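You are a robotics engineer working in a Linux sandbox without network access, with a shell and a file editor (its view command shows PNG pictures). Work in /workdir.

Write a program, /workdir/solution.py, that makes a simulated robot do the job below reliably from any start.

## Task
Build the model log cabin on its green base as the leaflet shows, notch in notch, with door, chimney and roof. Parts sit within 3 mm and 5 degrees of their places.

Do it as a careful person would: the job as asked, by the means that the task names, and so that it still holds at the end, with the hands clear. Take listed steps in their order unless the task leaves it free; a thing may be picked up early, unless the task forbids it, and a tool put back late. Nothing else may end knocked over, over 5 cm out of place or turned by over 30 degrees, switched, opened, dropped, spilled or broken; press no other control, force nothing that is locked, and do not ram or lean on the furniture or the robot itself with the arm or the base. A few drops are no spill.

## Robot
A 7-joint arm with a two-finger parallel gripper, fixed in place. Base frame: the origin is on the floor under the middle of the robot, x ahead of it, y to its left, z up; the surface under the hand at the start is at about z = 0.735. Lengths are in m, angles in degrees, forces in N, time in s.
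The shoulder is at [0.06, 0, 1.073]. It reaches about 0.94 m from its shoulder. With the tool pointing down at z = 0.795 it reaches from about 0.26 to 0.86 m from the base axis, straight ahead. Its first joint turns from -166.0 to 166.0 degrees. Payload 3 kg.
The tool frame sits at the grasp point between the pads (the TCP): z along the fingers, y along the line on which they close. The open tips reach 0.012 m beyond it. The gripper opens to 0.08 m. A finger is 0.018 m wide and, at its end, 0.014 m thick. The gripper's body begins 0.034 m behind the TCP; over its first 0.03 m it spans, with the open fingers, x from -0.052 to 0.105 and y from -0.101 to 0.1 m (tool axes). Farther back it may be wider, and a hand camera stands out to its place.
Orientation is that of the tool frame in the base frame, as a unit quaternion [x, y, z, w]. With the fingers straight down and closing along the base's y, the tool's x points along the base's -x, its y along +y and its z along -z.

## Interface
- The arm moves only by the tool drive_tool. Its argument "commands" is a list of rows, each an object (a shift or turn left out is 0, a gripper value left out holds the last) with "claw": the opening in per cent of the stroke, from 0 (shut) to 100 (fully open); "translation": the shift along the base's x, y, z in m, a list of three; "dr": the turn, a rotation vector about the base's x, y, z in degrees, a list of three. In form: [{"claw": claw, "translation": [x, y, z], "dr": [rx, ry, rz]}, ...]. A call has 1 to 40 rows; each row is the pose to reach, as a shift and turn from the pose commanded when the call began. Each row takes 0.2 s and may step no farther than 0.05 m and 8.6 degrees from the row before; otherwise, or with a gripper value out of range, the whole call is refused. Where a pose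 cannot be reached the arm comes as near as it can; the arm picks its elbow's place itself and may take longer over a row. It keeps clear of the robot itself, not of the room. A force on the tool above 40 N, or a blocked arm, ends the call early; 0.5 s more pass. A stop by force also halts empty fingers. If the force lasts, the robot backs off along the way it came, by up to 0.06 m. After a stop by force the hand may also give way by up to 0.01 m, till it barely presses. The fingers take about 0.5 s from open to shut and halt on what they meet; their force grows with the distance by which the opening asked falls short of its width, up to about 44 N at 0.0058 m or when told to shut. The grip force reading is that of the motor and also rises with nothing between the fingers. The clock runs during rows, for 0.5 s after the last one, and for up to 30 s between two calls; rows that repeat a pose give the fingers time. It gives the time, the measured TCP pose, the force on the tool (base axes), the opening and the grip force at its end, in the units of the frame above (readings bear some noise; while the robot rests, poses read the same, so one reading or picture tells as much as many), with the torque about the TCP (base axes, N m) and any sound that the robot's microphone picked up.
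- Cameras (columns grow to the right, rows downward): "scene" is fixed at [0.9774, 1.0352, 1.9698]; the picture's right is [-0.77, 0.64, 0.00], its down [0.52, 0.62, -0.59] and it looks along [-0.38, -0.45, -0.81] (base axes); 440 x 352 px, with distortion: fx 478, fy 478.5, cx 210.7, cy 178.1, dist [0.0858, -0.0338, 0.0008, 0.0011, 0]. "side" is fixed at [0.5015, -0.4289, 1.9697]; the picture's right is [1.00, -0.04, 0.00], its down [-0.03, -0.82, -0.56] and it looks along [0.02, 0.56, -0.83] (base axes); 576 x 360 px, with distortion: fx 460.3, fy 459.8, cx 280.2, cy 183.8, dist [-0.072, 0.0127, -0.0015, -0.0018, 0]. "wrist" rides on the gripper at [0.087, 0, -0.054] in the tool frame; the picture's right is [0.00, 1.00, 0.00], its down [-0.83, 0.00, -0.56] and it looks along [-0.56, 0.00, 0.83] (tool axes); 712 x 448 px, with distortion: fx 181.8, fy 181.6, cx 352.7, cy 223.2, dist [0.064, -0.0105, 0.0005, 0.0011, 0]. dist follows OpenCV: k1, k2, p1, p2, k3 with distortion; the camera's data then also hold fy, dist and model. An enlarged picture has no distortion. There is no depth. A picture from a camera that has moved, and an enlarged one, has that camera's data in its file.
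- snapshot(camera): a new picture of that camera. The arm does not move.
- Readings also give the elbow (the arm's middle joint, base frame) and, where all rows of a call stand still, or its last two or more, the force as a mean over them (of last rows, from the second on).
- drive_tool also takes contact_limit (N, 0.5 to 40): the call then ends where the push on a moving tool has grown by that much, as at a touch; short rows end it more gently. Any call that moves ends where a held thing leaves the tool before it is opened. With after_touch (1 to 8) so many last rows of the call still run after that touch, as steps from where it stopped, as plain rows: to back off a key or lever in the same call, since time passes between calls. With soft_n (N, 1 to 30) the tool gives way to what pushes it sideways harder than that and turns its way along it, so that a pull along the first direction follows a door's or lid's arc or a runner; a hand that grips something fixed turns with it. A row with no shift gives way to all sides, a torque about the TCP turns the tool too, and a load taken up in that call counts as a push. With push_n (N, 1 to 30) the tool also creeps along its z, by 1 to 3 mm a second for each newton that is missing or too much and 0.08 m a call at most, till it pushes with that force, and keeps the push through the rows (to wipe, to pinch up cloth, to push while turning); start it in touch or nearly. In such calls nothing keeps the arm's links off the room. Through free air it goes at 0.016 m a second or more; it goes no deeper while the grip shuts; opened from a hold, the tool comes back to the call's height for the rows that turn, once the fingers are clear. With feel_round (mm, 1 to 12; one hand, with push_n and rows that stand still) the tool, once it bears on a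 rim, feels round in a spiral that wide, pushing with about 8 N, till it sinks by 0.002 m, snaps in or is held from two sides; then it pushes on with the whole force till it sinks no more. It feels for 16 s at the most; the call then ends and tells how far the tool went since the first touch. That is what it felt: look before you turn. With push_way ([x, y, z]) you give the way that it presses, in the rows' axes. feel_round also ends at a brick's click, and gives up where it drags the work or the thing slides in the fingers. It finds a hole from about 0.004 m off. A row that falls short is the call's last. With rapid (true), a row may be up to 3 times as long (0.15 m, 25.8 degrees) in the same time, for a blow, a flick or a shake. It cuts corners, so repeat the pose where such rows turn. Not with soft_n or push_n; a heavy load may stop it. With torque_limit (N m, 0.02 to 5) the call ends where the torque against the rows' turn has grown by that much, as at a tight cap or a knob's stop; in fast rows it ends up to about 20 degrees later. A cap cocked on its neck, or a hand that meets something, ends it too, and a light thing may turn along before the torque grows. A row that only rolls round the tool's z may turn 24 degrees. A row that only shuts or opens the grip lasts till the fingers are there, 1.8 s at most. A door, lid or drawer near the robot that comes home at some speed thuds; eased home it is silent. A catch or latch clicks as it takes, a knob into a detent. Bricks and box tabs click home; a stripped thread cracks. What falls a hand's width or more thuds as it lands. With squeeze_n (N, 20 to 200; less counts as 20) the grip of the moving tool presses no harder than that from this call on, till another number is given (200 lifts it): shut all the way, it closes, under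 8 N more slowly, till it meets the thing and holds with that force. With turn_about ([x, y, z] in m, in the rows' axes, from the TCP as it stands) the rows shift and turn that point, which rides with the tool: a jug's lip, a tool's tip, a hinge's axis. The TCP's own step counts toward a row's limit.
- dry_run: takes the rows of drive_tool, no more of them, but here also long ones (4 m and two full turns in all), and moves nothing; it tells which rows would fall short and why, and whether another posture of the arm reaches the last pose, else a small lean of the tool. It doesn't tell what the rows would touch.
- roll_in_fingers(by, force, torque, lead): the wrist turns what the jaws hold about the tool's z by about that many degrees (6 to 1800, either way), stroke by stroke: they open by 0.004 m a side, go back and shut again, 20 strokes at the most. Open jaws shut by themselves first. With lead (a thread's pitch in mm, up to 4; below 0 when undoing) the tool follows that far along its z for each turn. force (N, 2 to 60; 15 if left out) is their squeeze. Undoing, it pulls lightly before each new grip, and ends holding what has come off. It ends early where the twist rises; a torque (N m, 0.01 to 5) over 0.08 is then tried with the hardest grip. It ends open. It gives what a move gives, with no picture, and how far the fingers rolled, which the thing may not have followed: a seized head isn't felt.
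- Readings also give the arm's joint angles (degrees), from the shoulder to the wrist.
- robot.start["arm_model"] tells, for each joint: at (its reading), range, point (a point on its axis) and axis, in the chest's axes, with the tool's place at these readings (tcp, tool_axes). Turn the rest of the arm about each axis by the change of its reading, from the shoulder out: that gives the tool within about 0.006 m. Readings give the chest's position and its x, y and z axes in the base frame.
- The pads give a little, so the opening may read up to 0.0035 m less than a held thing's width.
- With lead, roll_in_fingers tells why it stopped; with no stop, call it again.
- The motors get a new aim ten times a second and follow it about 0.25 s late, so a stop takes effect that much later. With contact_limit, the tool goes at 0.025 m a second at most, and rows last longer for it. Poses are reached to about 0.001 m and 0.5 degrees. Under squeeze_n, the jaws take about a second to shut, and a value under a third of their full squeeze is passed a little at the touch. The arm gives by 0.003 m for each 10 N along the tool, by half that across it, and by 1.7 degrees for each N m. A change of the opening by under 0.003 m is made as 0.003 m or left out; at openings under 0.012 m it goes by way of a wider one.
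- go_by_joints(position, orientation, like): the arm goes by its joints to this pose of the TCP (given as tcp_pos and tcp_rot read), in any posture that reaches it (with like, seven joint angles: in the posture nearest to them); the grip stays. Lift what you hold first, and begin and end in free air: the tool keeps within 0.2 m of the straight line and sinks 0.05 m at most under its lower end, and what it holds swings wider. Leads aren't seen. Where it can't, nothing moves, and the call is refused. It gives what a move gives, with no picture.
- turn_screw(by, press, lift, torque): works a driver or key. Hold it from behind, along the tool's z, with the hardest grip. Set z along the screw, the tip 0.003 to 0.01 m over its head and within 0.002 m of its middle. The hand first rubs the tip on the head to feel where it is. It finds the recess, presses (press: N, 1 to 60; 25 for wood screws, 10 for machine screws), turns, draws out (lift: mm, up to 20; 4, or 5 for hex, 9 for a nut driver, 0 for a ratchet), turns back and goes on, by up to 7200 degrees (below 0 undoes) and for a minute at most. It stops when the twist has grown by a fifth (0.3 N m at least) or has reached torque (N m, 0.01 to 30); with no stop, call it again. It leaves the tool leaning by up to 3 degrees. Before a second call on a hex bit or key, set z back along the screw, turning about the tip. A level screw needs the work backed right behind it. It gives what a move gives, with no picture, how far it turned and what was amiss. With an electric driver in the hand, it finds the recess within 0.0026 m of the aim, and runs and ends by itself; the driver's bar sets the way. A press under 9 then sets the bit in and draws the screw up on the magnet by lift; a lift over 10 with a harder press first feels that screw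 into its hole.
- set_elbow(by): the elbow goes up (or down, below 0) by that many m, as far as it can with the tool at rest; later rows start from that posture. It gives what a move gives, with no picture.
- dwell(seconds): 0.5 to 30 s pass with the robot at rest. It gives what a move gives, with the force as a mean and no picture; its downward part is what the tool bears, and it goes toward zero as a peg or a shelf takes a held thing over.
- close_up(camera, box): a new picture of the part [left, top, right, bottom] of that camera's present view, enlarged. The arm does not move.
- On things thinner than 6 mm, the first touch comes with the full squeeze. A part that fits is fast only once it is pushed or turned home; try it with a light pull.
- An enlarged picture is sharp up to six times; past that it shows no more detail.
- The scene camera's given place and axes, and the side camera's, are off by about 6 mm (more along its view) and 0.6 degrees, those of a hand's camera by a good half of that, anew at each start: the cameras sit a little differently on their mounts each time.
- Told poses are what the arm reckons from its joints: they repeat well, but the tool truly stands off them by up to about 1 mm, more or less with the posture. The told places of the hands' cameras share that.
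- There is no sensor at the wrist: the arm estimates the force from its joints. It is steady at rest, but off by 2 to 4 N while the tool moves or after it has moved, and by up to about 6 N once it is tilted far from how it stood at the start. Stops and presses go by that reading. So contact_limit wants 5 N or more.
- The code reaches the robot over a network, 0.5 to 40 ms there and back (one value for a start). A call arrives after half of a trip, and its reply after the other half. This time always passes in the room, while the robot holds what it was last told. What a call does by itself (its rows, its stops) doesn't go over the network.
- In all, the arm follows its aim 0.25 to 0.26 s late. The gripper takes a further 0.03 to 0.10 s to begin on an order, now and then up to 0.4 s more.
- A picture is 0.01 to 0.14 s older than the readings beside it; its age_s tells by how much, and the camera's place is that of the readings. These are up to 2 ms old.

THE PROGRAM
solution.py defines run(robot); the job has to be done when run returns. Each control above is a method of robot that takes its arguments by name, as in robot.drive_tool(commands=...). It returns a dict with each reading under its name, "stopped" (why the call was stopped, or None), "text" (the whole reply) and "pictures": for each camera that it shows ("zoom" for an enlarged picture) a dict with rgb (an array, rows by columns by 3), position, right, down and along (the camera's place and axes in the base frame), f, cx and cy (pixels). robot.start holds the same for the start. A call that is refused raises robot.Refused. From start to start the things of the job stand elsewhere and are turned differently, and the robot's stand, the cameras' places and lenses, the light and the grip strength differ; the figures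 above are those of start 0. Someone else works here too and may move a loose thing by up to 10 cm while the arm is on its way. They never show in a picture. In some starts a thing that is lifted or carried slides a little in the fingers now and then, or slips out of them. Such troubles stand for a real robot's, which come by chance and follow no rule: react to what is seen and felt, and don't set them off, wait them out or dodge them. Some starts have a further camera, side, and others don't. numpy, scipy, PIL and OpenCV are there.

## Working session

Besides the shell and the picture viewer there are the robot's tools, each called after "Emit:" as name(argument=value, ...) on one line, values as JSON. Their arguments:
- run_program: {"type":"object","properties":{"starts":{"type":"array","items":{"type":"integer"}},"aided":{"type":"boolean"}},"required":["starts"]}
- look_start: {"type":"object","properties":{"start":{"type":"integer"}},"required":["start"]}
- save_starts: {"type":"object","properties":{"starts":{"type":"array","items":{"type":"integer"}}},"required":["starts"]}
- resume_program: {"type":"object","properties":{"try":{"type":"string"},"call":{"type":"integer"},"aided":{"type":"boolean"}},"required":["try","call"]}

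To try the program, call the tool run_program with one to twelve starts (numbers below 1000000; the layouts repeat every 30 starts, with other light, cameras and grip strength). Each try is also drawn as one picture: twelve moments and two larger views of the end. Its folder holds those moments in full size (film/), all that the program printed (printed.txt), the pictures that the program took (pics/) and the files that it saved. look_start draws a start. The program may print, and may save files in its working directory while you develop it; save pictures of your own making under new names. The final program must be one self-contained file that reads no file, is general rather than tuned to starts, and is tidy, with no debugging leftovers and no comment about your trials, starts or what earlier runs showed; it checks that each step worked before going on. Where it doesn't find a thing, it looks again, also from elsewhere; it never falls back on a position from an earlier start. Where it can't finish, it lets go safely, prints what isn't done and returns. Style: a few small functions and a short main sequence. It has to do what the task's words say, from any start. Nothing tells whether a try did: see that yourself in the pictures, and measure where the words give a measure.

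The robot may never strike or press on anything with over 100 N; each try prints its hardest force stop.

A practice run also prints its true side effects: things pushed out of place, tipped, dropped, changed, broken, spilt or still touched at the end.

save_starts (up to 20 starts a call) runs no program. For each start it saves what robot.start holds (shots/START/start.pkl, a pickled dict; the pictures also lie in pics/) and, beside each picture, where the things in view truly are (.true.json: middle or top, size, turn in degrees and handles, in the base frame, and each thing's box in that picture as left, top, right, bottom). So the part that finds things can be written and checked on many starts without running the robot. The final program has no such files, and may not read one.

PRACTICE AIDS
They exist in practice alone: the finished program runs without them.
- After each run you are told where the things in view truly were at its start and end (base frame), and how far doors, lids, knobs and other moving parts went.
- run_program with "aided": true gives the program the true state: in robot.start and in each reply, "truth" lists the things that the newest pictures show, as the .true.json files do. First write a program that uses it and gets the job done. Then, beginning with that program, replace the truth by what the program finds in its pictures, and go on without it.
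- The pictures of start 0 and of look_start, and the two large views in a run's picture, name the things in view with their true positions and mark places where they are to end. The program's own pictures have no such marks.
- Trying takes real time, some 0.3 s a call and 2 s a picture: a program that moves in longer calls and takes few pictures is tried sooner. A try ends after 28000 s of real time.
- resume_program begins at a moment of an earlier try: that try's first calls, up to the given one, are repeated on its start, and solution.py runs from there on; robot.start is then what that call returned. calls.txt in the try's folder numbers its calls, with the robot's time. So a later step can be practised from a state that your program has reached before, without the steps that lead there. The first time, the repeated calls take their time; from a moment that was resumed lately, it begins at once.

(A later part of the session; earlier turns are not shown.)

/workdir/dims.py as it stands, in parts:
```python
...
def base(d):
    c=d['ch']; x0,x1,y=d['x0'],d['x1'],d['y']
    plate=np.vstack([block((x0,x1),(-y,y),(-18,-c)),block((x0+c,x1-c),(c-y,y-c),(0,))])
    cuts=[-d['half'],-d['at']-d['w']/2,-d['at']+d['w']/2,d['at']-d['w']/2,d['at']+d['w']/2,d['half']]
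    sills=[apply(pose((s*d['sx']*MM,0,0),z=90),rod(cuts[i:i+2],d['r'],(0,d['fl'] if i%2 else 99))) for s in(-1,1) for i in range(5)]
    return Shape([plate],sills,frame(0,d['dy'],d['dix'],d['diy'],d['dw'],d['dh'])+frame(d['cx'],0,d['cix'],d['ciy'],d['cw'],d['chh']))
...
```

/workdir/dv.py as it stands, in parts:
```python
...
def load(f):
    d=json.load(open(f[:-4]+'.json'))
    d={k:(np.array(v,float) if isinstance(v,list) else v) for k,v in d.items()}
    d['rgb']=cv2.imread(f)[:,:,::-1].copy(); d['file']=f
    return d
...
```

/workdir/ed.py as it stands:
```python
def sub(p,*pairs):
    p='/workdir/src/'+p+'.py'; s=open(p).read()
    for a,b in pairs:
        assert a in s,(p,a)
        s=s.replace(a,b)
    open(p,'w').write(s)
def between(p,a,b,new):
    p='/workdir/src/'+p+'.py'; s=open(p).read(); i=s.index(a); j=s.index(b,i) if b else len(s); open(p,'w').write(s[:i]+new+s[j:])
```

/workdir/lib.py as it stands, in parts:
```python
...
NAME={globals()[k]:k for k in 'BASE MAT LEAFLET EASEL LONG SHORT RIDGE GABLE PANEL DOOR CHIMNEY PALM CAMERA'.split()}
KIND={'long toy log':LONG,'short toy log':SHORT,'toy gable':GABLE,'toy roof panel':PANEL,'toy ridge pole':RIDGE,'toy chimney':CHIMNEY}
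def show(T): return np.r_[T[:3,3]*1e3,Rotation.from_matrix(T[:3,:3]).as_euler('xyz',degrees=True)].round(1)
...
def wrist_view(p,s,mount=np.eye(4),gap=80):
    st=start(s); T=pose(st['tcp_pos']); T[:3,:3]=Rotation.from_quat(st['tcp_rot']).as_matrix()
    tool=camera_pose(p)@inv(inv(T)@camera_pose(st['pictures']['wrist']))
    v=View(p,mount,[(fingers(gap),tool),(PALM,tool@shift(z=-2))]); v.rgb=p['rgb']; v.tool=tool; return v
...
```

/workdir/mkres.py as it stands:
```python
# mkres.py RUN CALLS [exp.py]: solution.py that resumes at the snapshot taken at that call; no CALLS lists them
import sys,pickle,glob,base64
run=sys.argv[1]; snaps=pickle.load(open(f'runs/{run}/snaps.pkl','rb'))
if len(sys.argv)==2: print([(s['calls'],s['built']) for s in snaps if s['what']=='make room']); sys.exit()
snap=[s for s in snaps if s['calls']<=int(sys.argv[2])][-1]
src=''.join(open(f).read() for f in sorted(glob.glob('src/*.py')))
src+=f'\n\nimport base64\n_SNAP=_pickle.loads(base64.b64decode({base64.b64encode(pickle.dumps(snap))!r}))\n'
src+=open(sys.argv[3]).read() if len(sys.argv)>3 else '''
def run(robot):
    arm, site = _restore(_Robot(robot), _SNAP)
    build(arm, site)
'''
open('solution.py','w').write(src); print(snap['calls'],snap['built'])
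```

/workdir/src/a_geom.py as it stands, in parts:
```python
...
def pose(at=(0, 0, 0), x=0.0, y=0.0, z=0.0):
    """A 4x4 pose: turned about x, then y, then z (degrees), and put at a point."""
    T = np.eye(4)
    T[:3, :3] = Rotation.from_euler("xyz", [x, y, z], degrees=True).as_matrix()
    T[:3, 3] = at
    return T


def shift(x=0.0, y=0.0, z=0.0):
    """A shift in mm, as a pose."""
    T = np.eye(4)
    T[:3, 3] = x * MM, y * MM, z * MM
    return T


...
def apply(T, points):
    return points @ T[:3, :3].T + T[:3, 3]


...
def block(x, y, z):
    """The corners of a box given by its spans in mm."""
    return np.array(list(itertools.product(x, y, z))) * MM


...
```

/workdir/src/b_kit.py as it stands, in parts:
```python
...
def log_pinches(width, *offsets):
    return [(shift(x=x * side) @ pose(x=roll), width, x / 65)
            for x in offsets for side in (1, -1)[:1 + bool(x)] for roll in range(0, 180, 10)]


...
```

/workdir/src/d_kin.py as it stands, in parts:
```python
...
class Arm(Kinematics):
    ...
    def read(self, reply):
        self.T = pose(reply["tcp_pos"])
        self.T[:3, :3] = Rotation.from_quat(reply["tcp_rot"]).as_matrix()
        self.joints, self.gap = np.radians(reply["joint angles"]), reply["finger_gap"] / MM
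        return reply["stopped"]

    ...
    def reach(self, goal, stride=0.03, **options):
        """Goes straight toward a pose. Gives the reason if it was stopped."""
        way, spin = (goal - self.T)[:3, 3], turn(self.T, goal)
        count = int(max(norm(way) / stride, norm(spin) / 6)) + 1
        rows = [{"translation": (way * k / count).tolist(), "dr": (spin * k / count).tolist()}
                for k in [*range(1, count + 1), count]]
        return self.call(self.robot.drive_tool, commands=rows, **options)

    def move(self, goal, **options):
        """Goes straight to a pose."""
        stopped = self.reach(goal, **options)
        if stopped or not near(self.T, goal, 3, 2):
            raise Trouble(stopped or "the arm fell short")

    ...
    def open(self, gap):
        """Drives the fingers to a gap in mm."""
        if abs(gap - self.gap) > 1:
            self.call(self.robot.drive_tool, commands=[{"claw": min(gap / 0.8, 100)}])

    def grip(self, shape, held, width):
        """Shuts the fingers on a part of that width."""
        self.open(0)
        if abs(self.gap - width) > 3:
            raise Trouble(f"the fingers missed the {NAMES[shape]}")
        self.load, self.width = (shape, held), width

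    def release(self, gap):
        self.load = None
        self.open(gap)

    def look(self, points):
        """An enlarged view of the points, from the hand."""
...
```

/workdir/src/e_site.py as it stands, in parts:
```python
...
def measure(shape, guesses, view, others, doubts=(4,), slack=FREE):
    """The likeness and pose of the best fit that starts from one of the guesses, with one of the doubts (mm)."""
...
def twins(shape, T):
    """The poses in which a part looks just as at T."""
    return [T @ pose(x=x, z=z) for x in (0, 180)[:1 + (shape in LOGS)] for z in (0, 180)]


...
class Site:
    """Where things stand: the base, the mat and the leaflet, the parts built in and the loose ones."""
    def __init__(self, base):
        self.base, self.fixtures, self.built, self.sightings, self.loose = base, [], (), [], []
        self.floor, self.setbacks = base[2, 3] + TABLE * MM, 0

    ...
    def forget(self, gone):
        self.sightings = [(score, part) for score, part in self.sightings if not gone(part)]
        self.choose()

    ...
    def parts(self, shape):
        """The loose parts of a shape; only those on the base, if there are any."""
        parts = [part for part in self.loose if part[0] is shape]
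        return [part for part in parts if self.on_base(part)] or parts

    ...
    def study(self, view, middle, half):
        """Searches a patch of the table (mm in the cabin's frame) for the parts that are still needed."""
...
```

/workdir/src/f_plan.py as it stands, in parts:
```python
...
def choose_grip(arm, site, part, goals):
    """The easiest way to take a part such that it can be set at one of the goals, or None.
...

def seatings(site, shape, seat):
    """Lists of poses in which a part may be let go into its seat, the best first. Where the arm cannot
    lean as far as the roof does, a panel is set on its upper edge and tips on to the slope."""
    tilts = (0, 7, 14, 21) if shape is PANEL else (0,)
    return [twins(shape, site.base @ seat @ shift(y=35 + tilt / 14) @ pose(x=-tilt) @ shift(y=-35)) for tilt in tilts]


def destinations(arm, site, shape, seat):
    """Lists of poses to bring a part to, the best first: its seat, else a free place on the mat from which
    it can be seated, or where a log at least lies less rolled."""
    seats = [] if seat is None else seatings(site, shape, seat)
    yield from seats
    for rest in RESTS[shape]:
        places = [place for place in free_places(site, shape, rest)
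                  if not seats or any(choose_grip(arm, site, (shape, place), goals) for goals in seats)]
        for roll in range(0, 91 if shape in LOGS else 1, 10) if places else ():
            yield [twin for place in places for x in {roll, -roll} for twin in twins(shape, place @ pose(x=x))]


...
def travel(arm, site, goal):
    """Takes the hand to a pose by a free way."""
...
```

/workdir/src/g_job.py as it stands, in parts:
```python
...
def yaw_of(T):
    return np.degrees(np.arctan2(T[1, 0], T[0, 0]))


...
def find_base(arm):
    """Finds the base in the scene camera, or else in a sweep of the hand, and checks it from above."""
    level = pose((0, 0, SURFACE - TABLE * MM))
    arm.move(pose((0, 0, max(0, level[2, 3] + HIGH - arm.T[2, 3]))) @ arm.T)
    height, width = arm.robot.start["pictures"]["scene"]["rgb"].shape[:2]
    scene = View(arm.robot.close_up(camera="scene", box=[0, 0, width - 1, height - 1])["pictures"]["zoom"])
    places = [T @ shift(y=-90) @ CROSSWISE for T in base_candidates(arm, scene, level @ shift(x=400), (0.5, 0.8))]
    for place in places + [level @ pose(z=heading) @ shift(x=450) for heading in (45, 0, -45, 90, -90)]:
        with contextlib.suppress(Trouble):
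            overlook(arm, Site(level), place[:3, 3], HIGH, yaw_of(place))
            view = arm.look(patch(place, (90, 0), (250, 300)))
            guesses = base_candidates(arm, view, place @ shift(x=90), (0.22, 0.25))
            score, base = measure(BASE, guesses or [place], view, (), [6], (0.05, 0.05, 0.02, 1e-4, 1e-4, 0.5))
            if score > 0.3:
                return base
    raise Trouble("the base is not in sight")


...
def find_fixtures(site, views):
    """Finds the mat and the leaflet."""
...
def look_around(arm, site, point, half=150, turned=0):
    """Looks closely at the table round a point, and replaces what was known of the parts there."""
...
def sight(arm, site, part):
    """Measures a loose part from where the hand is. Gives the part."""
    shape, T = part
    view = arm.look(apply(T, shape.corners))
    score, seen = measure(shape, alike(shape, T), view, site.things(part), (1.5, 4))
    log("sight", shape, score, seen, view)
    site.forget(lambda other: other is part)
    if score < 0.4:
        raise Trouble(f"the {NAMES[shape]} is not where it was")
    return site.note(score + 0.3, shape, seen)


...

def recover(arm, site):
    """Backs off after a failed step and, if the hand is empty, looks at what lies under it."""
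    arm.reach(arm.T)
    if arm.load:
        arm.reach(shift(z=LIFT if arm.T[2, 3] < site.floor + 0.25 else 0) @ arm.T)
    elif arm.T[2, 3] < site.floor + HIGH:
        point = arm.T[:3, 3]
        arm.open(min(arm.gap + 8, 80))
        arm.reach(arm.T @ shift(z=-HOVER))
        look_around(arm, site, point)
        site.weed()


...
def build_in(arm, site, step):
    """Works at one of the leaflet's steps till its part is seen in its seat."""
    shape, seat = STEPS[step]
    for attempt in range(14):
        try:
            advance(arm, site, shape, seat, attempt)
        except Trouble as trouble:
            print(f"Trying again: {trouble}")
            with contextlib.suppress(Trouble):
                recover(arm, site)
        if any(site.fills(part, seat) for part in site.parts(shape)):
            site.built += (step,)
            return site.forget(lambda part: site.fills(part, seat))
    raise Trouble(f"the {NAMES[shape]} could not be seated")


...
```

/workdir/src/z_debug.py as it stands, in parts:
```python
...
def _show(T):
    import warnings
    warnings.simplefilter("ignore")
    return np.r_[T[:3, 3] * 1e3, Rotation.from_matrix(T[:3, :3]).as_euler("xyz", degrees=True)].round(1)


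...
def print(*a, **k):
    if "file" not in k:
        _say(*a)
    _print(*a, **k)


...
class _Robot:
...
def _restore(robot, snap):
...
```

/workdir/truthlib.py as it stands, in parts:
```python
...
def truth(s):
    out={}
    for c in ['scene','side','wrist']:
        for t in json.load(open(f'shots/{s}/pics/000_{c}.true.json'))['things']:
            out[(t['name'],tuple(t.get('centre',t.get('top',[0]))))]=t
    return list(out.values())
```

Emit:
resume_program(try="019_start0", call=68, aided=true)

```text
start 0: the program ran to its end; ended at 201 s after 16 calls; force stops 0; side effects: none; picture: runs/021_start0/film.png
truly, at the start (base frame, m): model cabin base middle [0.541, 0.418, 0.759], turned -45.0 degrees; long toy log middle [0.25, 0.469, 0.756], turned -45.0 degrees; long toy log middle [0.285, 0.504, 0.756], turned -45.0 degrees; short toy log middle [0.589, 0.13, 0.756], turned -45.0 degrees; short toy log middle [0.624, 0.165, 0.756], turned -45.0 degrees; long toy log middle [0.32, 0.54, 0.756], turned -45.0 degrees; long toy log middle [0.356, 0.575, 0.756], turned -45.0 degrees; short toy log middle [0.66, 0.2, 0.756], turned -45.0 degrees; short toy log middle [0.695, 0.236, 0.756], turned -45.0 degrees; long toy log middle [0.391, 0.61, 0.756], turned -45.0 degrees; long toy log middle [0.348, 0.802, 0.752], turned -80.0 degrees; toy gable middle [0.73, 0.271, 0.775], turned -45.0 degrees; toy roof panel middle [0.177, 0.723, 0.752], turned 125.0 degrees; toy gable middle [0.766, 0.306, 0.775], turned -45.0 degrees; toy roof panel middle [0.725, 0.05, 0.756], turned -128.0 degrees; toy ridge pole middle [0.426, 0.306, 0.752], turned -45.0 degrees
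truly, at the end (base frame, m): model cabin base middle [0.541, 0.418, 0.759], turned -45.0 degrees; long toy log middle [0.25, 0.469, 0.756], turned -45.0 degrees; long toy log middle [0.285, 0.504, 0.756], turned -45.0 degrees; short toy log middle [0.589, 0.13, 0.756], turned -45.0 degrees; short toy log middle [0.624, 0.165, 0.756], turned -45.0 degrees; long toy log middle [0.32, 0.54, 0.756], turned -45.0 degrees; long toy log middle [0.356, 0.575, 0.756], turned -45.0 degrees; short toy log middle [0.66, 0.2, 0.756], turned -45.0 degrees; short toy log middle [0.695, 0.236, 0.756], turned -45.0 degrees; long toy log middle [0.391, 0.61, 0.756], turned -45.0 degrees; long toy log middle [0.348, 0.802, 0.752], turned -80.0 degrees; toy gable middle [0.73, 0.271, 0.776], turned -45.0 degrees; toy roof panel middle [0.177, 0.723, 0.752], turned 125.0 degrees; toy gable middle [0.766, 0.306, 0.776], turned -45.0 degrees; toy roof panel middle [0.725, 0.05, 0.756], turned -128.0 degrees; toy ridge pole middle [0.426, 0.306, 0.752], turned -45.0 degrees
{'name': 'toy gable', 'centre': [0.73, 0.271, 0.776], 'size': [0.166, 0.023, 0.062], 'yaw': -45.0, 'tilt': 0, 'foot_top_z': [0.744, 0.807]}
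[[0.73, 0.271, 0.776], [0.766, 0.306, 0.776]]
[[0.73, 0.271, 0.776], [0.766, 0.306, 0.776]]
[[0.73, 0.271, 0.776], [0.766, 0.306, 0.776]]
[[0.73, 0.271, 0.776], [0.766, 0.306, 0.776]]
[[0.73, 0.271, 0.776], [0.766, 0.306, 0.776]]
[[0.73, 0.271, 0.776], [0.766, 0.306, 0.776]]
[[0.73, 0.271, 0.776], [0.766, 0.306, 0.776]]
[[0.73, 0.271, 0.776], [0.766, 0.306, 0.776]]
```

```bash
cd /workdir && cat > solution.py <<'EOF'
def run(robot):
    for k in range(12):
        r = robot.snapshot(camera="scene")
        print([(t["centre"], t["tilt"]) for t in r["truth"] if "gable" in t["name"]])
        robot.dwell(seconds=1)
EOF
```

```text
(no output)
```

Emit:
resume_program(try="019_start0", call=73, aided=true)

```text
start 0: the program ran to its end; ended at 111 s after 24 calls; force stops 0; side effects: none; picture: runs/022_start0/film.png
truly, at the start (base frame, m): model cabin base middle [0.541, 0.418, 0.759], turned -45.0 degrees; long toy log middle [0.25, 0.469, 0.756], turned -45.0 degrees; long toy log middle [0.285, 0.504, 0.756], turned -45.0 degrees; short toy log middle [0.589, 0.13, 0.756], turned -45.0 degrees; short toy log middle [0.624, 0.165, 0.756], turned -45.0 degrees; long toy log middle [0.32, 0.54, 0.756], turned -45.0 degrees; long toy log middle [0.356, 0.575, 0.756], turned -45.0 degrees; short toy log middle [0.66, 0.2, 0.756], turned -45.0 degrees; short toy log middle [0.695, 0.236, 0.756], turned -45.0 degrees; long toy log middle [0.391, 0.61, 0.756], turned -45.0 degrees; long toy log middle [0.348, 0.802, 0.752], turned -80.0 degrees; toy gable middle [0.73, 0.271, 0.775], turned -45.0 degrees; toy roof panel middle [0.177, 0.723, 0.752], turned 125.0 degrees; toy gable middle [0.766, 0.306, 0.775], turned -45.0 degrees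; toy roof panel middle [0.725, 0.05, 0.756], turned -128.0 degrees; toy ridge pole middle [0.426, 0.306, 0.752], turned -45.0 degrees
truly, at the end (base frame, m): model cabin base middle [0.541, 0.418, 0.759], turned -45.0 degrees; long toy log middle [0.25, 0.469, 0.756], turned -45.0 degrees; long toy log middle [0.285, 0.504, 0.756], turned -45.0 degrees; short toy log middle [0.589, 0.13, 0.756], turned -45.0 degrees; short toy log middle [0.624, 0.165, 0.756], turned -45.0 degrees; long toy log middle [0.32, 0.54, 0.756], turned -45.0 degrees; long toy log middle [0.356, 0.575, 0.756], turned -45.0 degrees; short toy log middle [0.66, 0.2, 0.756], turned -45.0 degrees; short toy log middle [0.693, 0.234, 0.756], turned -45.0 degrees; long toy log middle [0.391, 0.61, 0.756], turned -45.0 degrees; long toy log middle [0.348, 0.802, 0.752], turned -80.0 degrees; toy gable middle [0.706, 0.247, 0.767], turned -45.0 degrees; toy roof panel middle [0.177, 0.723, 0.752], turned 125.0 degrees; toy gable middle [0.741, 0.282, 0.763], turned -45.0 degrees; toy roof panel middle [0.725, 0.05, 0.756], turned -128.0 degrees; toy ridge pole middle [0.426, 0.306, 0.752], turned -45.0 degrees
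[([0.73, 0.271, 0.776], 0), ([0.766, 0.306, 0.776], 0)]
[([0.73, 0.271, 0.776], 0), ([0.766, 0.306, 0.776], 0)]
[([0.73, 0.271, 0.776], 0), ([0.766, 0.306, 0.776], 0)]
[([0.73, 0.271, 0.776], 1), ([0.766, 0.306, 0.776], 1)]
[([0.706, 0.247, 0.767], 57), ([0.741, 0.282, 0.763], 68)]
[([0.706, 0.247, 0.767], 57), ([0.741, 0.282, 0.763], 68)]
[([0.706, 0.247, 0.767], 57), ([0.741, 0.282, 0.763], 68)]
[([0.706, 0.247, 0.767], 57), ([0.741, 0.282, 0.763], 68)]
[([0.706, 0.247, 0.767], 57), ([0.741, 0.282, 0.763], 68)]
[([0.706, 0.247, 0.767], 57), ([0.741, 0.282, 0.763], 68)]
[([0.706, 0.247, 0.767], 57), ([0.741, 0.282, 0.763], 68)]
[([0.706, 0.247, 0.767], 57), ([0.741, 0.282, 0.763], 68)]
```

```bash
cd /workdir
cat > solution.py <<'EOF'
def run(robot):
    for k in range(8):
        f = robot.dwell(seconds=3)["contact_force"]
        r = robot.snapshot(camera="scene")
        print(f, [t["tilt"] for t in r["truth"] if "gable" in t["name"]], end="; ")
EOF
```

```text
(no output)
```

Emit:
resume_program(try="019_start0", call=38, aided=true)

```text
start 0: the program ran to its end; ended at 82 s after 16 calls; force stops 0; side effects: cabin long0 is still touched; picture: runs/023_start0/film.png
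truly, at the start (base frame, m): model cabin base middle [0.541, 0.418, 0.759], turned -45.0 degrees; long toy log middle [0.25, 0.469, 0.756], turned -45.0 degrees; long toy log middle [0.285, 0.504, 0.756], turned -45.0 degrees; short toy log middle [0.589, 0.13, 0.756], turned -45.0 degrees; short toy log middle [0.624, 0.165, 0.756], turned -45.0 degrees; long toy log middle [0.32, 0.54, 0.756], turned -45.0 degrees; long toy log middle [0.356, 0.575, 0.756], turned -45.0 degrees; short toy log middle [0.66, 0.2, 0.756], turned -45.0 degrees; short toy log middle [0.695, 0.236, 0.756], turned -45.0 degrees; long toy log middle [0.391, 0.61, 0.756], turned -45.0 degrees; long toy log middle [0.348, 0.802, 0.752], turned -80.0 degrees; toy gable middle [0.73, 0.271, 0.775], turned -45.0 degrees; toy roof panel middle [0.177, 0.723, 0.752], turned 125.0 degrees; toy gable middle [0.766, 0.306, 0.775], turned -45.0 degrees; toy roof panel middle [0.725, 0.05, 0.756], turned -128.0 degrees; toy ridge pole middle [0.426, 0.306, 0.752], turned -45.0 degrees
truly, at the end (base frame, m): model cabin base middle [0.541, 0.418, 0.759], turned -45.0 degrees; long toy log middle [0.258, 0.478, 0.756], turned -45.0 degrees; long toy log middle [0.285, 0.504, 0.756], turned -45.0 degrees; short toy log middle [0.589, 0.13, 0.756], turned -45.0 degrees; short toy log middle [0.624, 0.165, 0.756], turned -45.0 degrees; long toy log middle [0.32, 0.54, 0.756], turned -45.0 degrees; long toy log middle [0.356, 0.575, 0.756], turned -45.0 degrees; short toy log middle [0.66, 0.2, 0.756], turned -45.0 degrees; short toy log middle [0.695, 0.236, 0.756], turned -45.0 degrees; long toy log middle [0.391, 0.61, 0.756], turned -45.0 degrees; long toy log middle [0.348, 0.802, 0.752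], turned -80.0 degrees; toy gable middle [0.73, 0.271, 0.775], turned -45.0 degrees; toy roof panel middle [0.177, 0.723, 0.752], turned 125.0 degrees; toy gable middle [0.766, 0.306, 0.775], turned -45.0 degrees; toy roof panel middle [0.725, 0.05, 0.756], turned -128.0 degrees; toy ridge pole middle [0.426, 0.306, 0.752], turned -45.0 degrees
[-0.4, -0.2, 6.8] [0, 0]; [-0.4, 0.0, 6.8] [0, 0]; [-0.4, -0.1, 6.9] [0, 0]; [-0.3, -0.1, 6.8] [0, 0]; [-0.5, -0.1, 6.8] [0, 0]; [-0.4, -0.2, 6.7] [0, 0]; [-0.4, 0.1, 6.7] [0, 0]; [-0.5, 0.0, 6.8] [0, 0];
```

```bash
cd /workdir
tail -1 runs/022_start0/calls.txt; cat > exp.py <<'EOF'
def run(robot):
    arm, site = _restore(_Robot(robot), _SNAP)
    arm.move(shift(z=70) @ arm.T)
    for shape, steps in ((RIDGE, (-60, 30, -90, 60)), (LONG, (-60, 30, -75, 45))):
        part = min(site.parts(shape), key=lambda p: (inv(site.base) @ p[1])[1, 3])
        r = shape.high[1]
        T = part[1]
        level = lambda T: pose(T[:3, 3], z=yaw_of(T))
        travel(arm, site, level(T) @ pose(x=180, z=90) @ shift(z=-80))
        for a in steps + (0,):
            score, T = measure(shape, [T], arm.look(apply(T, shape.corners)), (), (1.5, 4, 8))
            print("is", _show(inv(site.base) @ T)[1:4], round(score, 2), "next", a)
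            if not a: break
            way = -np.radians(a) * r / MM
            tool = level(T) @ shift(y=-way / 2, z=r / MM + 12) @ pose(x=180, z=90)
            arm.move(shift(z=6) @ tool)
            st = arm.reach(shift(z=-4) @ tool, stride=0.002, contact_limit=6)
            down = shift(z=(arm.T - tool)[2, 3] / MM - 0.7) @ tool
            arm.reach(pose(level(T)[:3, 1] * 2 * way * MM) @ down, stride=0.003, contact_limit=15)
            T = level(T) @ shift(y=way) @ inv(level(T)) @ T @ pose(x=a)
            arm.move(shift(z=6) @ arm.T, stride=0.003)
            arm.move(level(T) @ pose(x=180, z=90) @ shift(z=-80))
    part = max(site.parts(GABLE), key=lambda p: (inv(site.base) @ p[1])[1, 3])
    arm.open(48)
    level = pose(part[1][:3, 3], z=yaw_of(site.base))
    travel(arm, site, level @ shift(y=-35) @ pose(x=180) @ shift(z=-100))
    view = arm.look(apply(level @ shift(y=-35), block((-90, 90), (-70, 50), (-12, 40))))
    score, T = measure(GABLE, [level @ shift(y=-np.radians(a) * 12) @ pose(x=a) for a in (50, 60, 70, 80, 95)], view, (), (2, 5))
    log("gable", GABLE, score, T, view)
EOF
python mkres.py 017_start0 29 exp.py
```

```text
97 110.8 s dwell
29 0
```

Emit:
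resume_program(try="022_start0", call=97, aided=true)

```text
start 0: the program ran to its end; ended at 187 s after 61 calls; force stops 0; side effects: cabin long0 on the floor; picture: runs/024_start0/film.png
truly, at the start (base frame, m): model cabin base middle [0.541, 0.418, 0.759], turned -45.0 degrees; long toy log middle [0.25, 0.469, 0.756], turned -45.0 degrees; long toy log middle [0.285, 0.504, 0.756], turned -45.0 degrees; short toy log middle [0.589, 0.13, 0.756], turned -45.0 degrees; short toy log middle [0.624, 0.165, 0.756], turned -45.0 degrees; long toy log middle [0.32, 0.54, 0.756], turned -45.0 degrees; long toy log middle [0.356, 0.575, 0.756], turned -45.0 degrees; short toy log middle [0.66, 0.2, 0.756], turned -45.0 degrees; short toy log middle [0.695, 0.236, 0.756], turned -45.0 degrees; long toy log middle [0.391, 0.61, 0.756], turned -45.0 degrees; long toy log middle [0.348, 0.802, 0.752], turned -80.0 degrees; toy gable middle [0.73, 0.271, 0.775], turned -45.0 degrees; toy roof panel middle [0.177, 0.723, 0.752], turned 125.0 degrees; toy gable middle [0.766, 0.306, 0.775], turned -45.0 degrees; toy roof panel middle [0.725, 0.05, 0.756], turned -128.0 degrees; toy ridge pole middle [0.426, 0.306, 0.752], turned -45.0 degrees
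truly, at the end (base frame, m): model cabin base middle [0.541, 0.418, 0.759], turned -45.0 degrees; long toy log middle [0.285, 0.504, 0.756], turned -45.0 degrees; short toy log middle [0.589, 0.13, 0.756], turned -45.0 degrees; short toy log middle [0.624, 0.165, 0.756], turned -45.0 degrees; long toy log middle [0.32, 0.54, 0.756], turned -45.0 degrees; long toy log middle [0.356, 0.575, 0.756], turned -45.0 degrees; short toy log middle [0.66, 0.2, 0.756], turned -45.0 degrees; short toy log middle [0.693, 0.234, 0.756], turned -45.0 degrees; long toy log middle [0.391, 0.61, 0.756], turned -45.0 degrees; long toy log middle [0.348, 0.802, 0.752], turned -80.0 degrees; toy gable middle [0.706, 0.247, 0.767], turned -45.0 degrees; toy roof panel middle [0.177, 0.723, 0.752], turned 125.0 degrees; toy gable middle [0.741, 0.282, 0.763], turned -45.0 degrees; toy roof panel middle [0.725, 0.05, 0.756], turned -128.0 degrees; toy ridge pole middle [0.435, 0.315, 0.752], turned -45.0 degrees; toy chimney middle [0.843, 0.161, 0.809], turned -111.0 degrees
is [-160.4  -10.1    0.2] 0.77 next -60
is [-156.4  -10.1  -28.7] 0.77 next 30
is [-152.6   -9.7  -56.7] 0.77 next -90
is [-139.6  -10.1 -149.8] 0.74 next 60
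is [-147.7  -10.1  -91.5] 0.74 next 0
is [-170.3   -5.9    0.3] 0.79 next -60
is [-168.3   -6.    -7.8] 0.8 next 30
is [-169.9   -6.    -1.1] 0.8 next -75
is [-152.6   -5.1  -64.3] 0.02 next 45
is [-160.3   -3.2   -8.7] 0.0 next 0
```

```bash
cd /workdir
tail -1 runs/024_start0/log.txt; cat > exp.py <<'EOF'
def run(robot):
    arm, site = _restore(_Robot(robot), _SNAP)
    arm.open(0)
    for yaw, offsets in ((90, (0, 2, 4, 6, 8, 10, 12, 14, -4, -8, -12)), (0, (0, 3, 5, 7, 9, -5, -9))):
        out = []
        for d in offsets:
            tool = site.base @ shift(-60 + d, 0, 24) @ pose(y=180, z=yaw)
            if d == 0:
                travel(arm, site, shift(z=40) @ tool)
            arm.move(shift(z=4) @ tool)
            arm.reach(shift(z=-6) @ tool, stride=0.001, contact_limit=6)
            f = arm.robot.dwell(seconds=0.5)["contact_force"]
            p = _show(inv(site.base) @ arm.T)
            out.append(f"{p[0] + 60:.1f}: {p[2] - 24:.1f} ({f[2]})")
            arm.move(shift(z=4) @ tool)
        print(yaw, out)
EOF
python mkres.py 017_start0 29 exp.py
```

```text
c90 gable gable 0.73 [252.2  63.1  -6.4  67.8   0.3   0. ]  pic10
29 0
```

Emit:
resume_program(try="017_start0", call=29, aided=true)

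```text
start 0: the program crashed; ended at 64 s after 18 calls; force stops 5, the hardest at 40 N; side effects: none; picture: runs/025_start0/film.png
truly, at the start (base frame, m): model cabin base middle [0.541, 0.418, 0.759], turned -45.0 degrees; long toy log middle [0.25, 0.469, 0.756], turned -45.0 degrees; long toy log middle [0.285, 0.504, 0.756], turned -45.0 degrees; short toy log middle [0.589, 0.13, 0.756], turned -45.0 degrees; short toy log middle [0.624, 0.165, 0.756], turned -45.0 degrees; long toy log middle [0.32, 0.54, 0.756], turned -45.0 degrees; long toy log middle [0.356, 0.575, 0.756], turned -45.0 degrees; short toy log middle [0.66, 0.2, 0.756], turned -45.0 degrees; short toy log middle [0.695, 0.236, 0.756], turned -45.0 degrees; long toy log middle [0.391, 0.61, 0.756], turned -45.0 degrees; long toy log middle [0.348, 0.802, 0.752], turned -80.0 degrees; toy gable middle [0.73, 0.271, 0.775], turned -45.0 degrees; toy roof panel middle [0.177, 0.723, 0.752], turned 125.0 degrees; toy gable middle [0.766, 0.306, 0.775], turned -45.0 degrees; toy roof panel middle [0.725, 0.05, 0.756], turned -128.0 degrees; toy ridge pole middle [0.426, 0.306, 0.752], turned -45.0 degrees
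truly, at the end (base frame, m): model cabin base middle [0.541, 0.418, 0.759], turned -45.0 degrees; long toy log middle [0.25, 0.469, 0.756], turned -45.0 degrees; long toy log middle [0.285, 0.504, 0.756], turned -45.0 degrees; short toy log middle [0.589, 0.13, 0.756], turned -45.0 degrees; short toy log middle [0.624, 0.165, 0.756], turned -45.0 degrees; long toy log middle [0.32, 0.54, 0.756], turned -45.0 degrees; long toy log middle [0.356, 0.575, 0.756], turned -45.0 degrees; short toy log middle [0.66, 0.2, 0.756], turned -45.0 degrees; short toy log middle [0.695, 0.236, 0.756], turned -45.0 degrees; long toy log middle [0.391, 0.61, 0.756], turned -45.0 degrees; long toy log middle [0.348, 0.802, 0.752], turned -80.0 degrees; toy gable middle [0.73, 0.271, 0.776], turned -45.0 degrees; toy roof panel middle [0.177, 0.723, 0.752], turned 125.0 degrees; toy gable middle [0.766, 0.306, 0.776], turned -45.0 degrees; toy roof panel middle [0.725, 0.05, 0.756], turned -128.0 degrees; toy ridge pole middle [0.426, 0.306, 0.752], turned -45.0 degrees
Traceback (most recent call last):
  File "solution.py", line 1381, in run
    arm.move(shift(z=4) @ tool)
    ~~~~~~~~^^^^^^^^^^^^^^^^^^^
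  File "solution.py", line 627, in move
    raise Trouble(stopped or "the arm fell short")
<run_path>.Trouble: stopped in row 1: the force on the tool passed its limit at 40 N (the readings are from after the stop); the commanded pose is now the measured one
```

```bash
cd /workdir && cut -c1-170 runs/025_start0/log.txt; tail -19 runs/025_start0/calls.txt | tr '\n' ';'; grep -h "!" runs/024_start0/log.txt runs/019_start0/log.txt | cut -c1-130
```

```text
c33   ! drive_tool stopped in row 9: the force on the tool passed its limit at 40 N (the  [0.1, 0.7, 0.6] 0.0 []
c37   ! drive_tool stopped in row 8: the force on the tool changed by as much as was aske [-0.4, -1.8, 9.1] 0.0 []
c38   ! dwell the force on the tool passed its limit at 40 N (the readings are from  [1.2, -0.1, 0.7] 0.0 []
c41   ! drive_tool stopped in row 6: the force on the tool changed by as much as was aske [1.5, 0.2, 1.9] 0.0 []
c42   ! dwell the force on the tool passed its limit at 40 N (the readings are from  [0.7, 0.1, 2.5] 0.0 []
c45   ! drive_tool stopped in row 8: the force on the tool changed by as much as was aske [-2.8, -2.7, 14.3] 0.0 []
c46   ! dwell the force on the tool passed its limit at 40 N (the readings are from  [0.9, 0.1, 1.5] 0.0 []
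c47   ! drive_tool stopped in row 1: the force on the tool passed its limit at 40 N (the  [0.1, 1.0, 1.0] 0.0 []
29 43.1 s drive_tool;30 44.0 s go_by_joints;31 44.9 s drive_tool;32 46.0 s drive_tool;33 48.3 s drive_tool;34 49.3 s dwell;35 50.2 s drive_tool;36 51.1 s drive_tool;37 53.3 s drive_tool;38 54.7 s dwell;39 55.6 s drive_tool;40 56.5 s drive_tool;41 58.3 s drive_tool;42 59.3 s dwell;43 60.2 s drive_tool;44 61.1 s drive_tool;45 63.1 s drive_tool;46 63.8 s dwell;47 64.4 s drive_tool;c35   ! drive_tool stopped in row 7: the force on the tool changed by as much as was aske [0.6, 2.3, 2.7] 0.0 []
c41   ! drive_tool stopped in row 6: the force on the tool changed by as much as was aske [-0.3, 1.8, 1.9] 0.0 []
c47   ! drive_tool stopped in row 6: the force on the tool changed by as much as was aske [2.2, 1.6, 2.8] 0.0 []
c53   ! drive_tool stopped in row 7: the force on the tool changed by as much as was aske [1.3, 1.5, 1.2] 0.0 []
c62   ! drive_tool stopped in row 6: the force on the tool changed by as much as was aske [0.7, 1.0, 1.7] 0.0 []
c68   ! drive_tool stopped in row 6: the force on the tool changed by as much as was aske [1.1, 0.5, 2.1] 0.0 []
c74   ! drive_tool stopped in row 6: the force on the tool changed by as much as was aske [1.7, 1.0, 0.0] 0.0 []
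c34   ! drive_tool stopped in row 6: the force on the tool changed by as much as was aske [-0.5, 0.4, 2.0] 0.0 []
c43   ! drive_tool stopped in row 5: the force on the tool changed by as much as was aske [1.2, 0.9, 1.4] 0.0 []
c52   ! drive_tool stopped in row 7: the force on the tool changed by as much as was aske [-0.4, 1.0, 1.4] 0.0 []
c61   ! drive_tool stopped in row 6: the force on the tool changed by as much as was aske [1.1, 2.7, 0.9] 0.0 []
c72   ! drive_tool stopped in row 6: the force on the tool changed by as much as was aske [-0.1, 0.3, 2.0] 0.0 []
c81   ! drive_tool stopped in row 6: the force on the tool changed by as much as was aske [0.6, 1.5, 2.4] 0.0 []
c90   ! drive_tool stopped in row 6: the force on the tool changed by as much as was aske [1.4, 1.4, 0.3] 0.0 []
```

```bash
cd /workdir
cat > e4.py <<'EOF'
from ed import *
sub('b_kit',('range(0, 180, 10)]','range(0, 180, 5)]'))
between('f_plan','def seatings','def destinations','''def seatings(site, shape, seat):
    """Lists of poses in which a part may be let go into its seat, the best first. Where the arm cannot lean
    enough, a panel is set on its upper edge and tips on to the slope, and a log is laid in still rolled."""
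    T = site.base @ seat
    if shape is PANEL:
        return [twins(shape, T @ shift(y=35 + tilt / 14) @ pose(x=-tilt) @ shift(y=-35)) for tilt in (0, 7, 14, 21)]
    rolls = np.array([0, 15, 30, 45, 60] if shape in LOGS else [0])
    rises = shape.high[1] * (np.cos(np.radians(60 - rolls)) - 0.5)
    return [[twin for x in {roll, -roll} for twin in twins(shape, T @ pose((0, 0, rise), x=x))]
            for roll, rise in zip(rolls, rises)]


''')
sub('f_plan',('''    it can be seated, or where a log at least lies less rolled."""''','''    it can be seated."""'''),
('''any(choose_grip(arm, site, (shape, place), goals) for goals in seats)]''','''any(choose_grip(arm, site, (shape, place), goals) for goals in seats[:4])]'''),
('range(0, 91 if shape in LOGS else 1, 10)','range(0, 91 if shape in LOGS else 1, 15)'))
sub('g_job',('''    site.forget(lambda other: other is part)
    arm.grip(''','''    site.forget(lambda other: other is part)
    site.origin = tool
    arm.grip('''),
('''def recover(arm, site):
    """Backs off after a failed step and, if the hand is empty, looks at what lies under it."""
    arm.reach(arm.T)
    if arm.load:
        arm.reach(shift(z=LIFT if arm.T[2, 3] < site.floor + 0.25 else 0) @ arm.T)
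    elif arm.T[2, 3] < site.floor + HIGH:
''','''def put_back(arm, site):
    """Lowers the part in the hand by feel to where it was taken from, and lets it go."""
    travel(arm, site, shift(z=LIFT) @ site.origin)
    arm.reach(site.origin, stride=0.004, contact_limit=6)
    arm.release(arm.width + LEAVING[0])


def recover(arm, site):
    """Backs off after a failed step, at every other one puts the part back, and looks at what lies under the hand."""
    arm.reach(arm.T)
    if arm.load:
        arm.reach(shift(z=LIFT if arm.T[2, 3] < site.floor + 0.25 else 0) @ arm.T)
        if site.setbacks % 2 == 0:
            put_back(arm, site)
    if not arm.load and arm.T[2, 3] < site.floor + HIGH:
'''),
('''    for attempt in range(14):
        try:''','''    site.setbacks = 0
    for attempt in range(14):
        try:'''),
('''            print(f"Trying again: {trouble}")
''','''            print(f"Trying again: {trouble}")
            site.setbacks += 1
'''),
('''        with contextlib.suppress(Trouble):
            look_around(arm, site, places[0], 60)
''','''        site.forget(lambda part: norm(part[1][:3, 3] - places[0]) < 0.02)
        with contextlib.suppress(Trouble):
            look_around(arm, site, places[0], 60)
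'''))
sub('e_site',('self.floor, self.setbacks = base[2, 3] + TABLE * MM, 0','self.floor, self.setbacks, self.origin = base[2, 3] + TABLE * MM, 0, None'))
EOF
python e4.py; cat > t11.py <<'EOF'
exec(open('lib.py').read())
for run in sys.argv[1:]:
    s=int(run.split('start')[1]); F=sorted(glob.glob(f'runs/{run}/pics/*zoom.png'))
    if run[:3]=='010': P=[load(f) for f in F[1:7]]; m,B=np.load(f'tmp/mount_{s}.npy')
    else: P=[load(f) for f in F[2:8]]; n=pickle.load(open(f'runs/{run}/snaps.pkl','rb'))[0]; m,B=n['mount'],n['base']
    V=[wrist_view(p,s,m) for p in P]; t0=time.time()
    S=Site(B); find_fixtures(S,V)
    for v,xy in zip(V,[(-340,-140),(-340,110),(340,-140),(340,110),(0,-140)]): S.study(v,xy,(300,160))
    out=[f'== {s} {len(S.loose)} {len(S.sightings)} {time.time()-t0:.0f}s']
    for lk,part in S.sightings:
        if any(part is p for p in S.loose):
            sh,T=part; c=apply(T,sh.middle); tr=[np.array(t['centre']) for t in truth(s%30) if KIND.get(t['name']) is sh]
            e=(min([c-x for x in tr],key=norm)*1e3).round(1) if tr else [0]
            if norm(e)>3 or lk<.5 or sh in LOGS and abs(T[2,1])>.25: out.append(f" {NAME[sh]} {lk:.2f} {show(inv(B)@T)} {e}")
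    print('\n'.join(out))
    pickle.dump((B,[(NAME[a],b) for a,b in S.fixtures],[(NAME[a],b) for a,b in S.loose]),open(f'tmp/site_{s}.pkl','wb'))
EOF
(python t11.py 017_start12 010_start{0,1,7,10,12} > tmp/a.txt &  python t11.py 010_start{16,18,22,24,26} > tmp/b.txt; wait); cat tmp/a.txt tmp/b.txt
```

```text
== 12 17 226 76s
 LONG 0.59 [-228.3 -119.    -5.8   41.7   -0.2   -0.1] [0.4 0.5 0.4]
 LONG 0.59 [-228.3   31.1   -5.6   40.8   -0.3   -0.2] [0.6 0.5 0.6]
 LONG 0.51 [-227.9   80.3   -5.   -64.3    0.8    0.5] [0.7 0.  1.2]
 SHORT 0.57 [253.9 -69.9  -5.5  52.6   0.9   0.2] [ 0.8 -2.1  0.7]
 RIDGE 0.36 [636.  204.1  -9.   55.1  -6.9  94.4] [ 743.8 -123.8   10.2]
 LONG 0.53 [-227.6  -68.6   -6.1  -31.5    0.2   -0.1] [1.6 0.5 0.1]
== 0 17 209 71s
 LONG 0.51 [-393.1  134.1   -9.3   63.6    3.1  144.7] [-0.2 -1.3  0.7]
 SHORT 0.65 [ 252.4 -169.7   -5.5   17.2   -0.3    0. ] [ 0.6 -0.4  0.5]
== 1 17 177 61s
 LONG 0.55 [-228.4   30.2   -5.8   48.1   -0.2   -0.2] [-1.   0.5  0.2]
 LONG 0.44 [-228.3   82.5   -5.8  -34.    -0.5   -0.9] [1.  2.5 0.2]
 LONG 0.54 [-227.6  -69.4   -5.8   14.5   -0.3   -0.1] [0.2 0.4 0.2]
 LONG 0.49 [ -68.6 -225.6  -14.9  -26.     0.3    2.8] [-0.5  0.6  0.1]
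== 7 17 201 61s
 LONG 0.49 [-228.4   29.9   -5.9   -8.9   -0.3   -0.2] [-1.  -0.   0.1]
 LONG 0.44 [-291.   155.1  -10.    -2.8    3.1   47.5] [-1.  -0.1 -0. ]
 SHORT 0.67 [ 252.2 -169.9   -5.7   16.1   -0.1    0.1] [-0.5 -0.8  0.4]
 CHIMNEY 0.47 [ 603.4   -2.7   -1.2 -175.2   86.2   14.5] [0]
 LONG 0.65 [-227.4 -120.    -5.9   15.1   -0.    -0.1] [-0.1 -0.9  0. ]
 RIDGE 0.66 [  12.3 -159.9   -9.7  -16.2    0.6    0.1] [-0.5 -0.4  0.3]
== 10 17 170 52s
 LONG 0.65 [-236.7 -213.3  -14.5   39.    -0.9    2.7] [-0.1  0.3  0.5]
 PANEL 0.49 [ 461.5 -109.1  -15.6    3.5    5.6   20.5] [-1.4 -0.3  0.2]
 CHIMNEY 0.48 [ 591.8   60.    -3.  -171.5   86.8   12.2] [0]
 LONG 0.52 [-227.4  -69.5   -6.1   17.    -0.1    0.1] [ 0.1 -0.6 -0.1]
 LONG 0.26 [-175.7 -157.3   16.1    7.8  -18.8   90.8] [ 10.6 -63.2  22.1]
 RIDGE 0.50 [ -36.6 -185.    -9.8  -75.7    0.6   22.6] [ 0.4 -0.2  0.2]
== 12 17 203 64s
 LONG 0.47 [-227.9   80.    -6.1  -62.3   -0.1    0. ] [ 1.  -0.1 -0.1]
 SHORT 0.62 [ 252.3 -169.4   -5.8   21.7    0.4    0.1] [ 0.1 -0.4  0.2]
 RIDGE 0.40 [   8.2 -230.3   -8.9    2.    -7.6  165.3] [-7.3 13.6 10.1]
== 16 17 161 59s
 LONG 0.49 [-228.1   80.2   -6.1   -3.9   -0.1   -0.1] [-0.5  0.1 -0.1]
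 SHORT 0.61 [ 252.3 -119.5   -5.9   14.5    0.2    0.2] [-0.3 -0.3  0.1]
== 18 17 156 55s
 LONG 0.38 [-228.8   26.9   -5.7   -3.5    0.4    2.4] [-3.8 -0.9  0.2]
== 22 17 162 60s
 LONG 0.33 [-327.4  198.5  -15.3   -3.1   -0.3   18.3] [-2.  -6.4 -0.3]
== 24 17 162 57s
 LONG 0.56 [-390.8  132.3   -9.5   35.6    3.4  146.9] [-0.4  0.3  0.5]
 SHORT 0.64 [ 252.6 -170.    -5.6  -35.8   -0.3    0. ] [ 0.5 -0.3  0.4]
 LONG 0.48 [-227.8  -18.4   -6.1   22.2   -0.2   -0. ] [ 2.   0.2 -0.1]
== 26 17 194 59s
 LONG 0.40 [-390.9  193.8  -12.4    2.2   -1.9    9.1] [0.7 2.7 2.6]
 RIDGE 0.63 [  12.2 -159.8   -7.7  -34.4    3.2    0.2] [0.  0.6 2.3]
```

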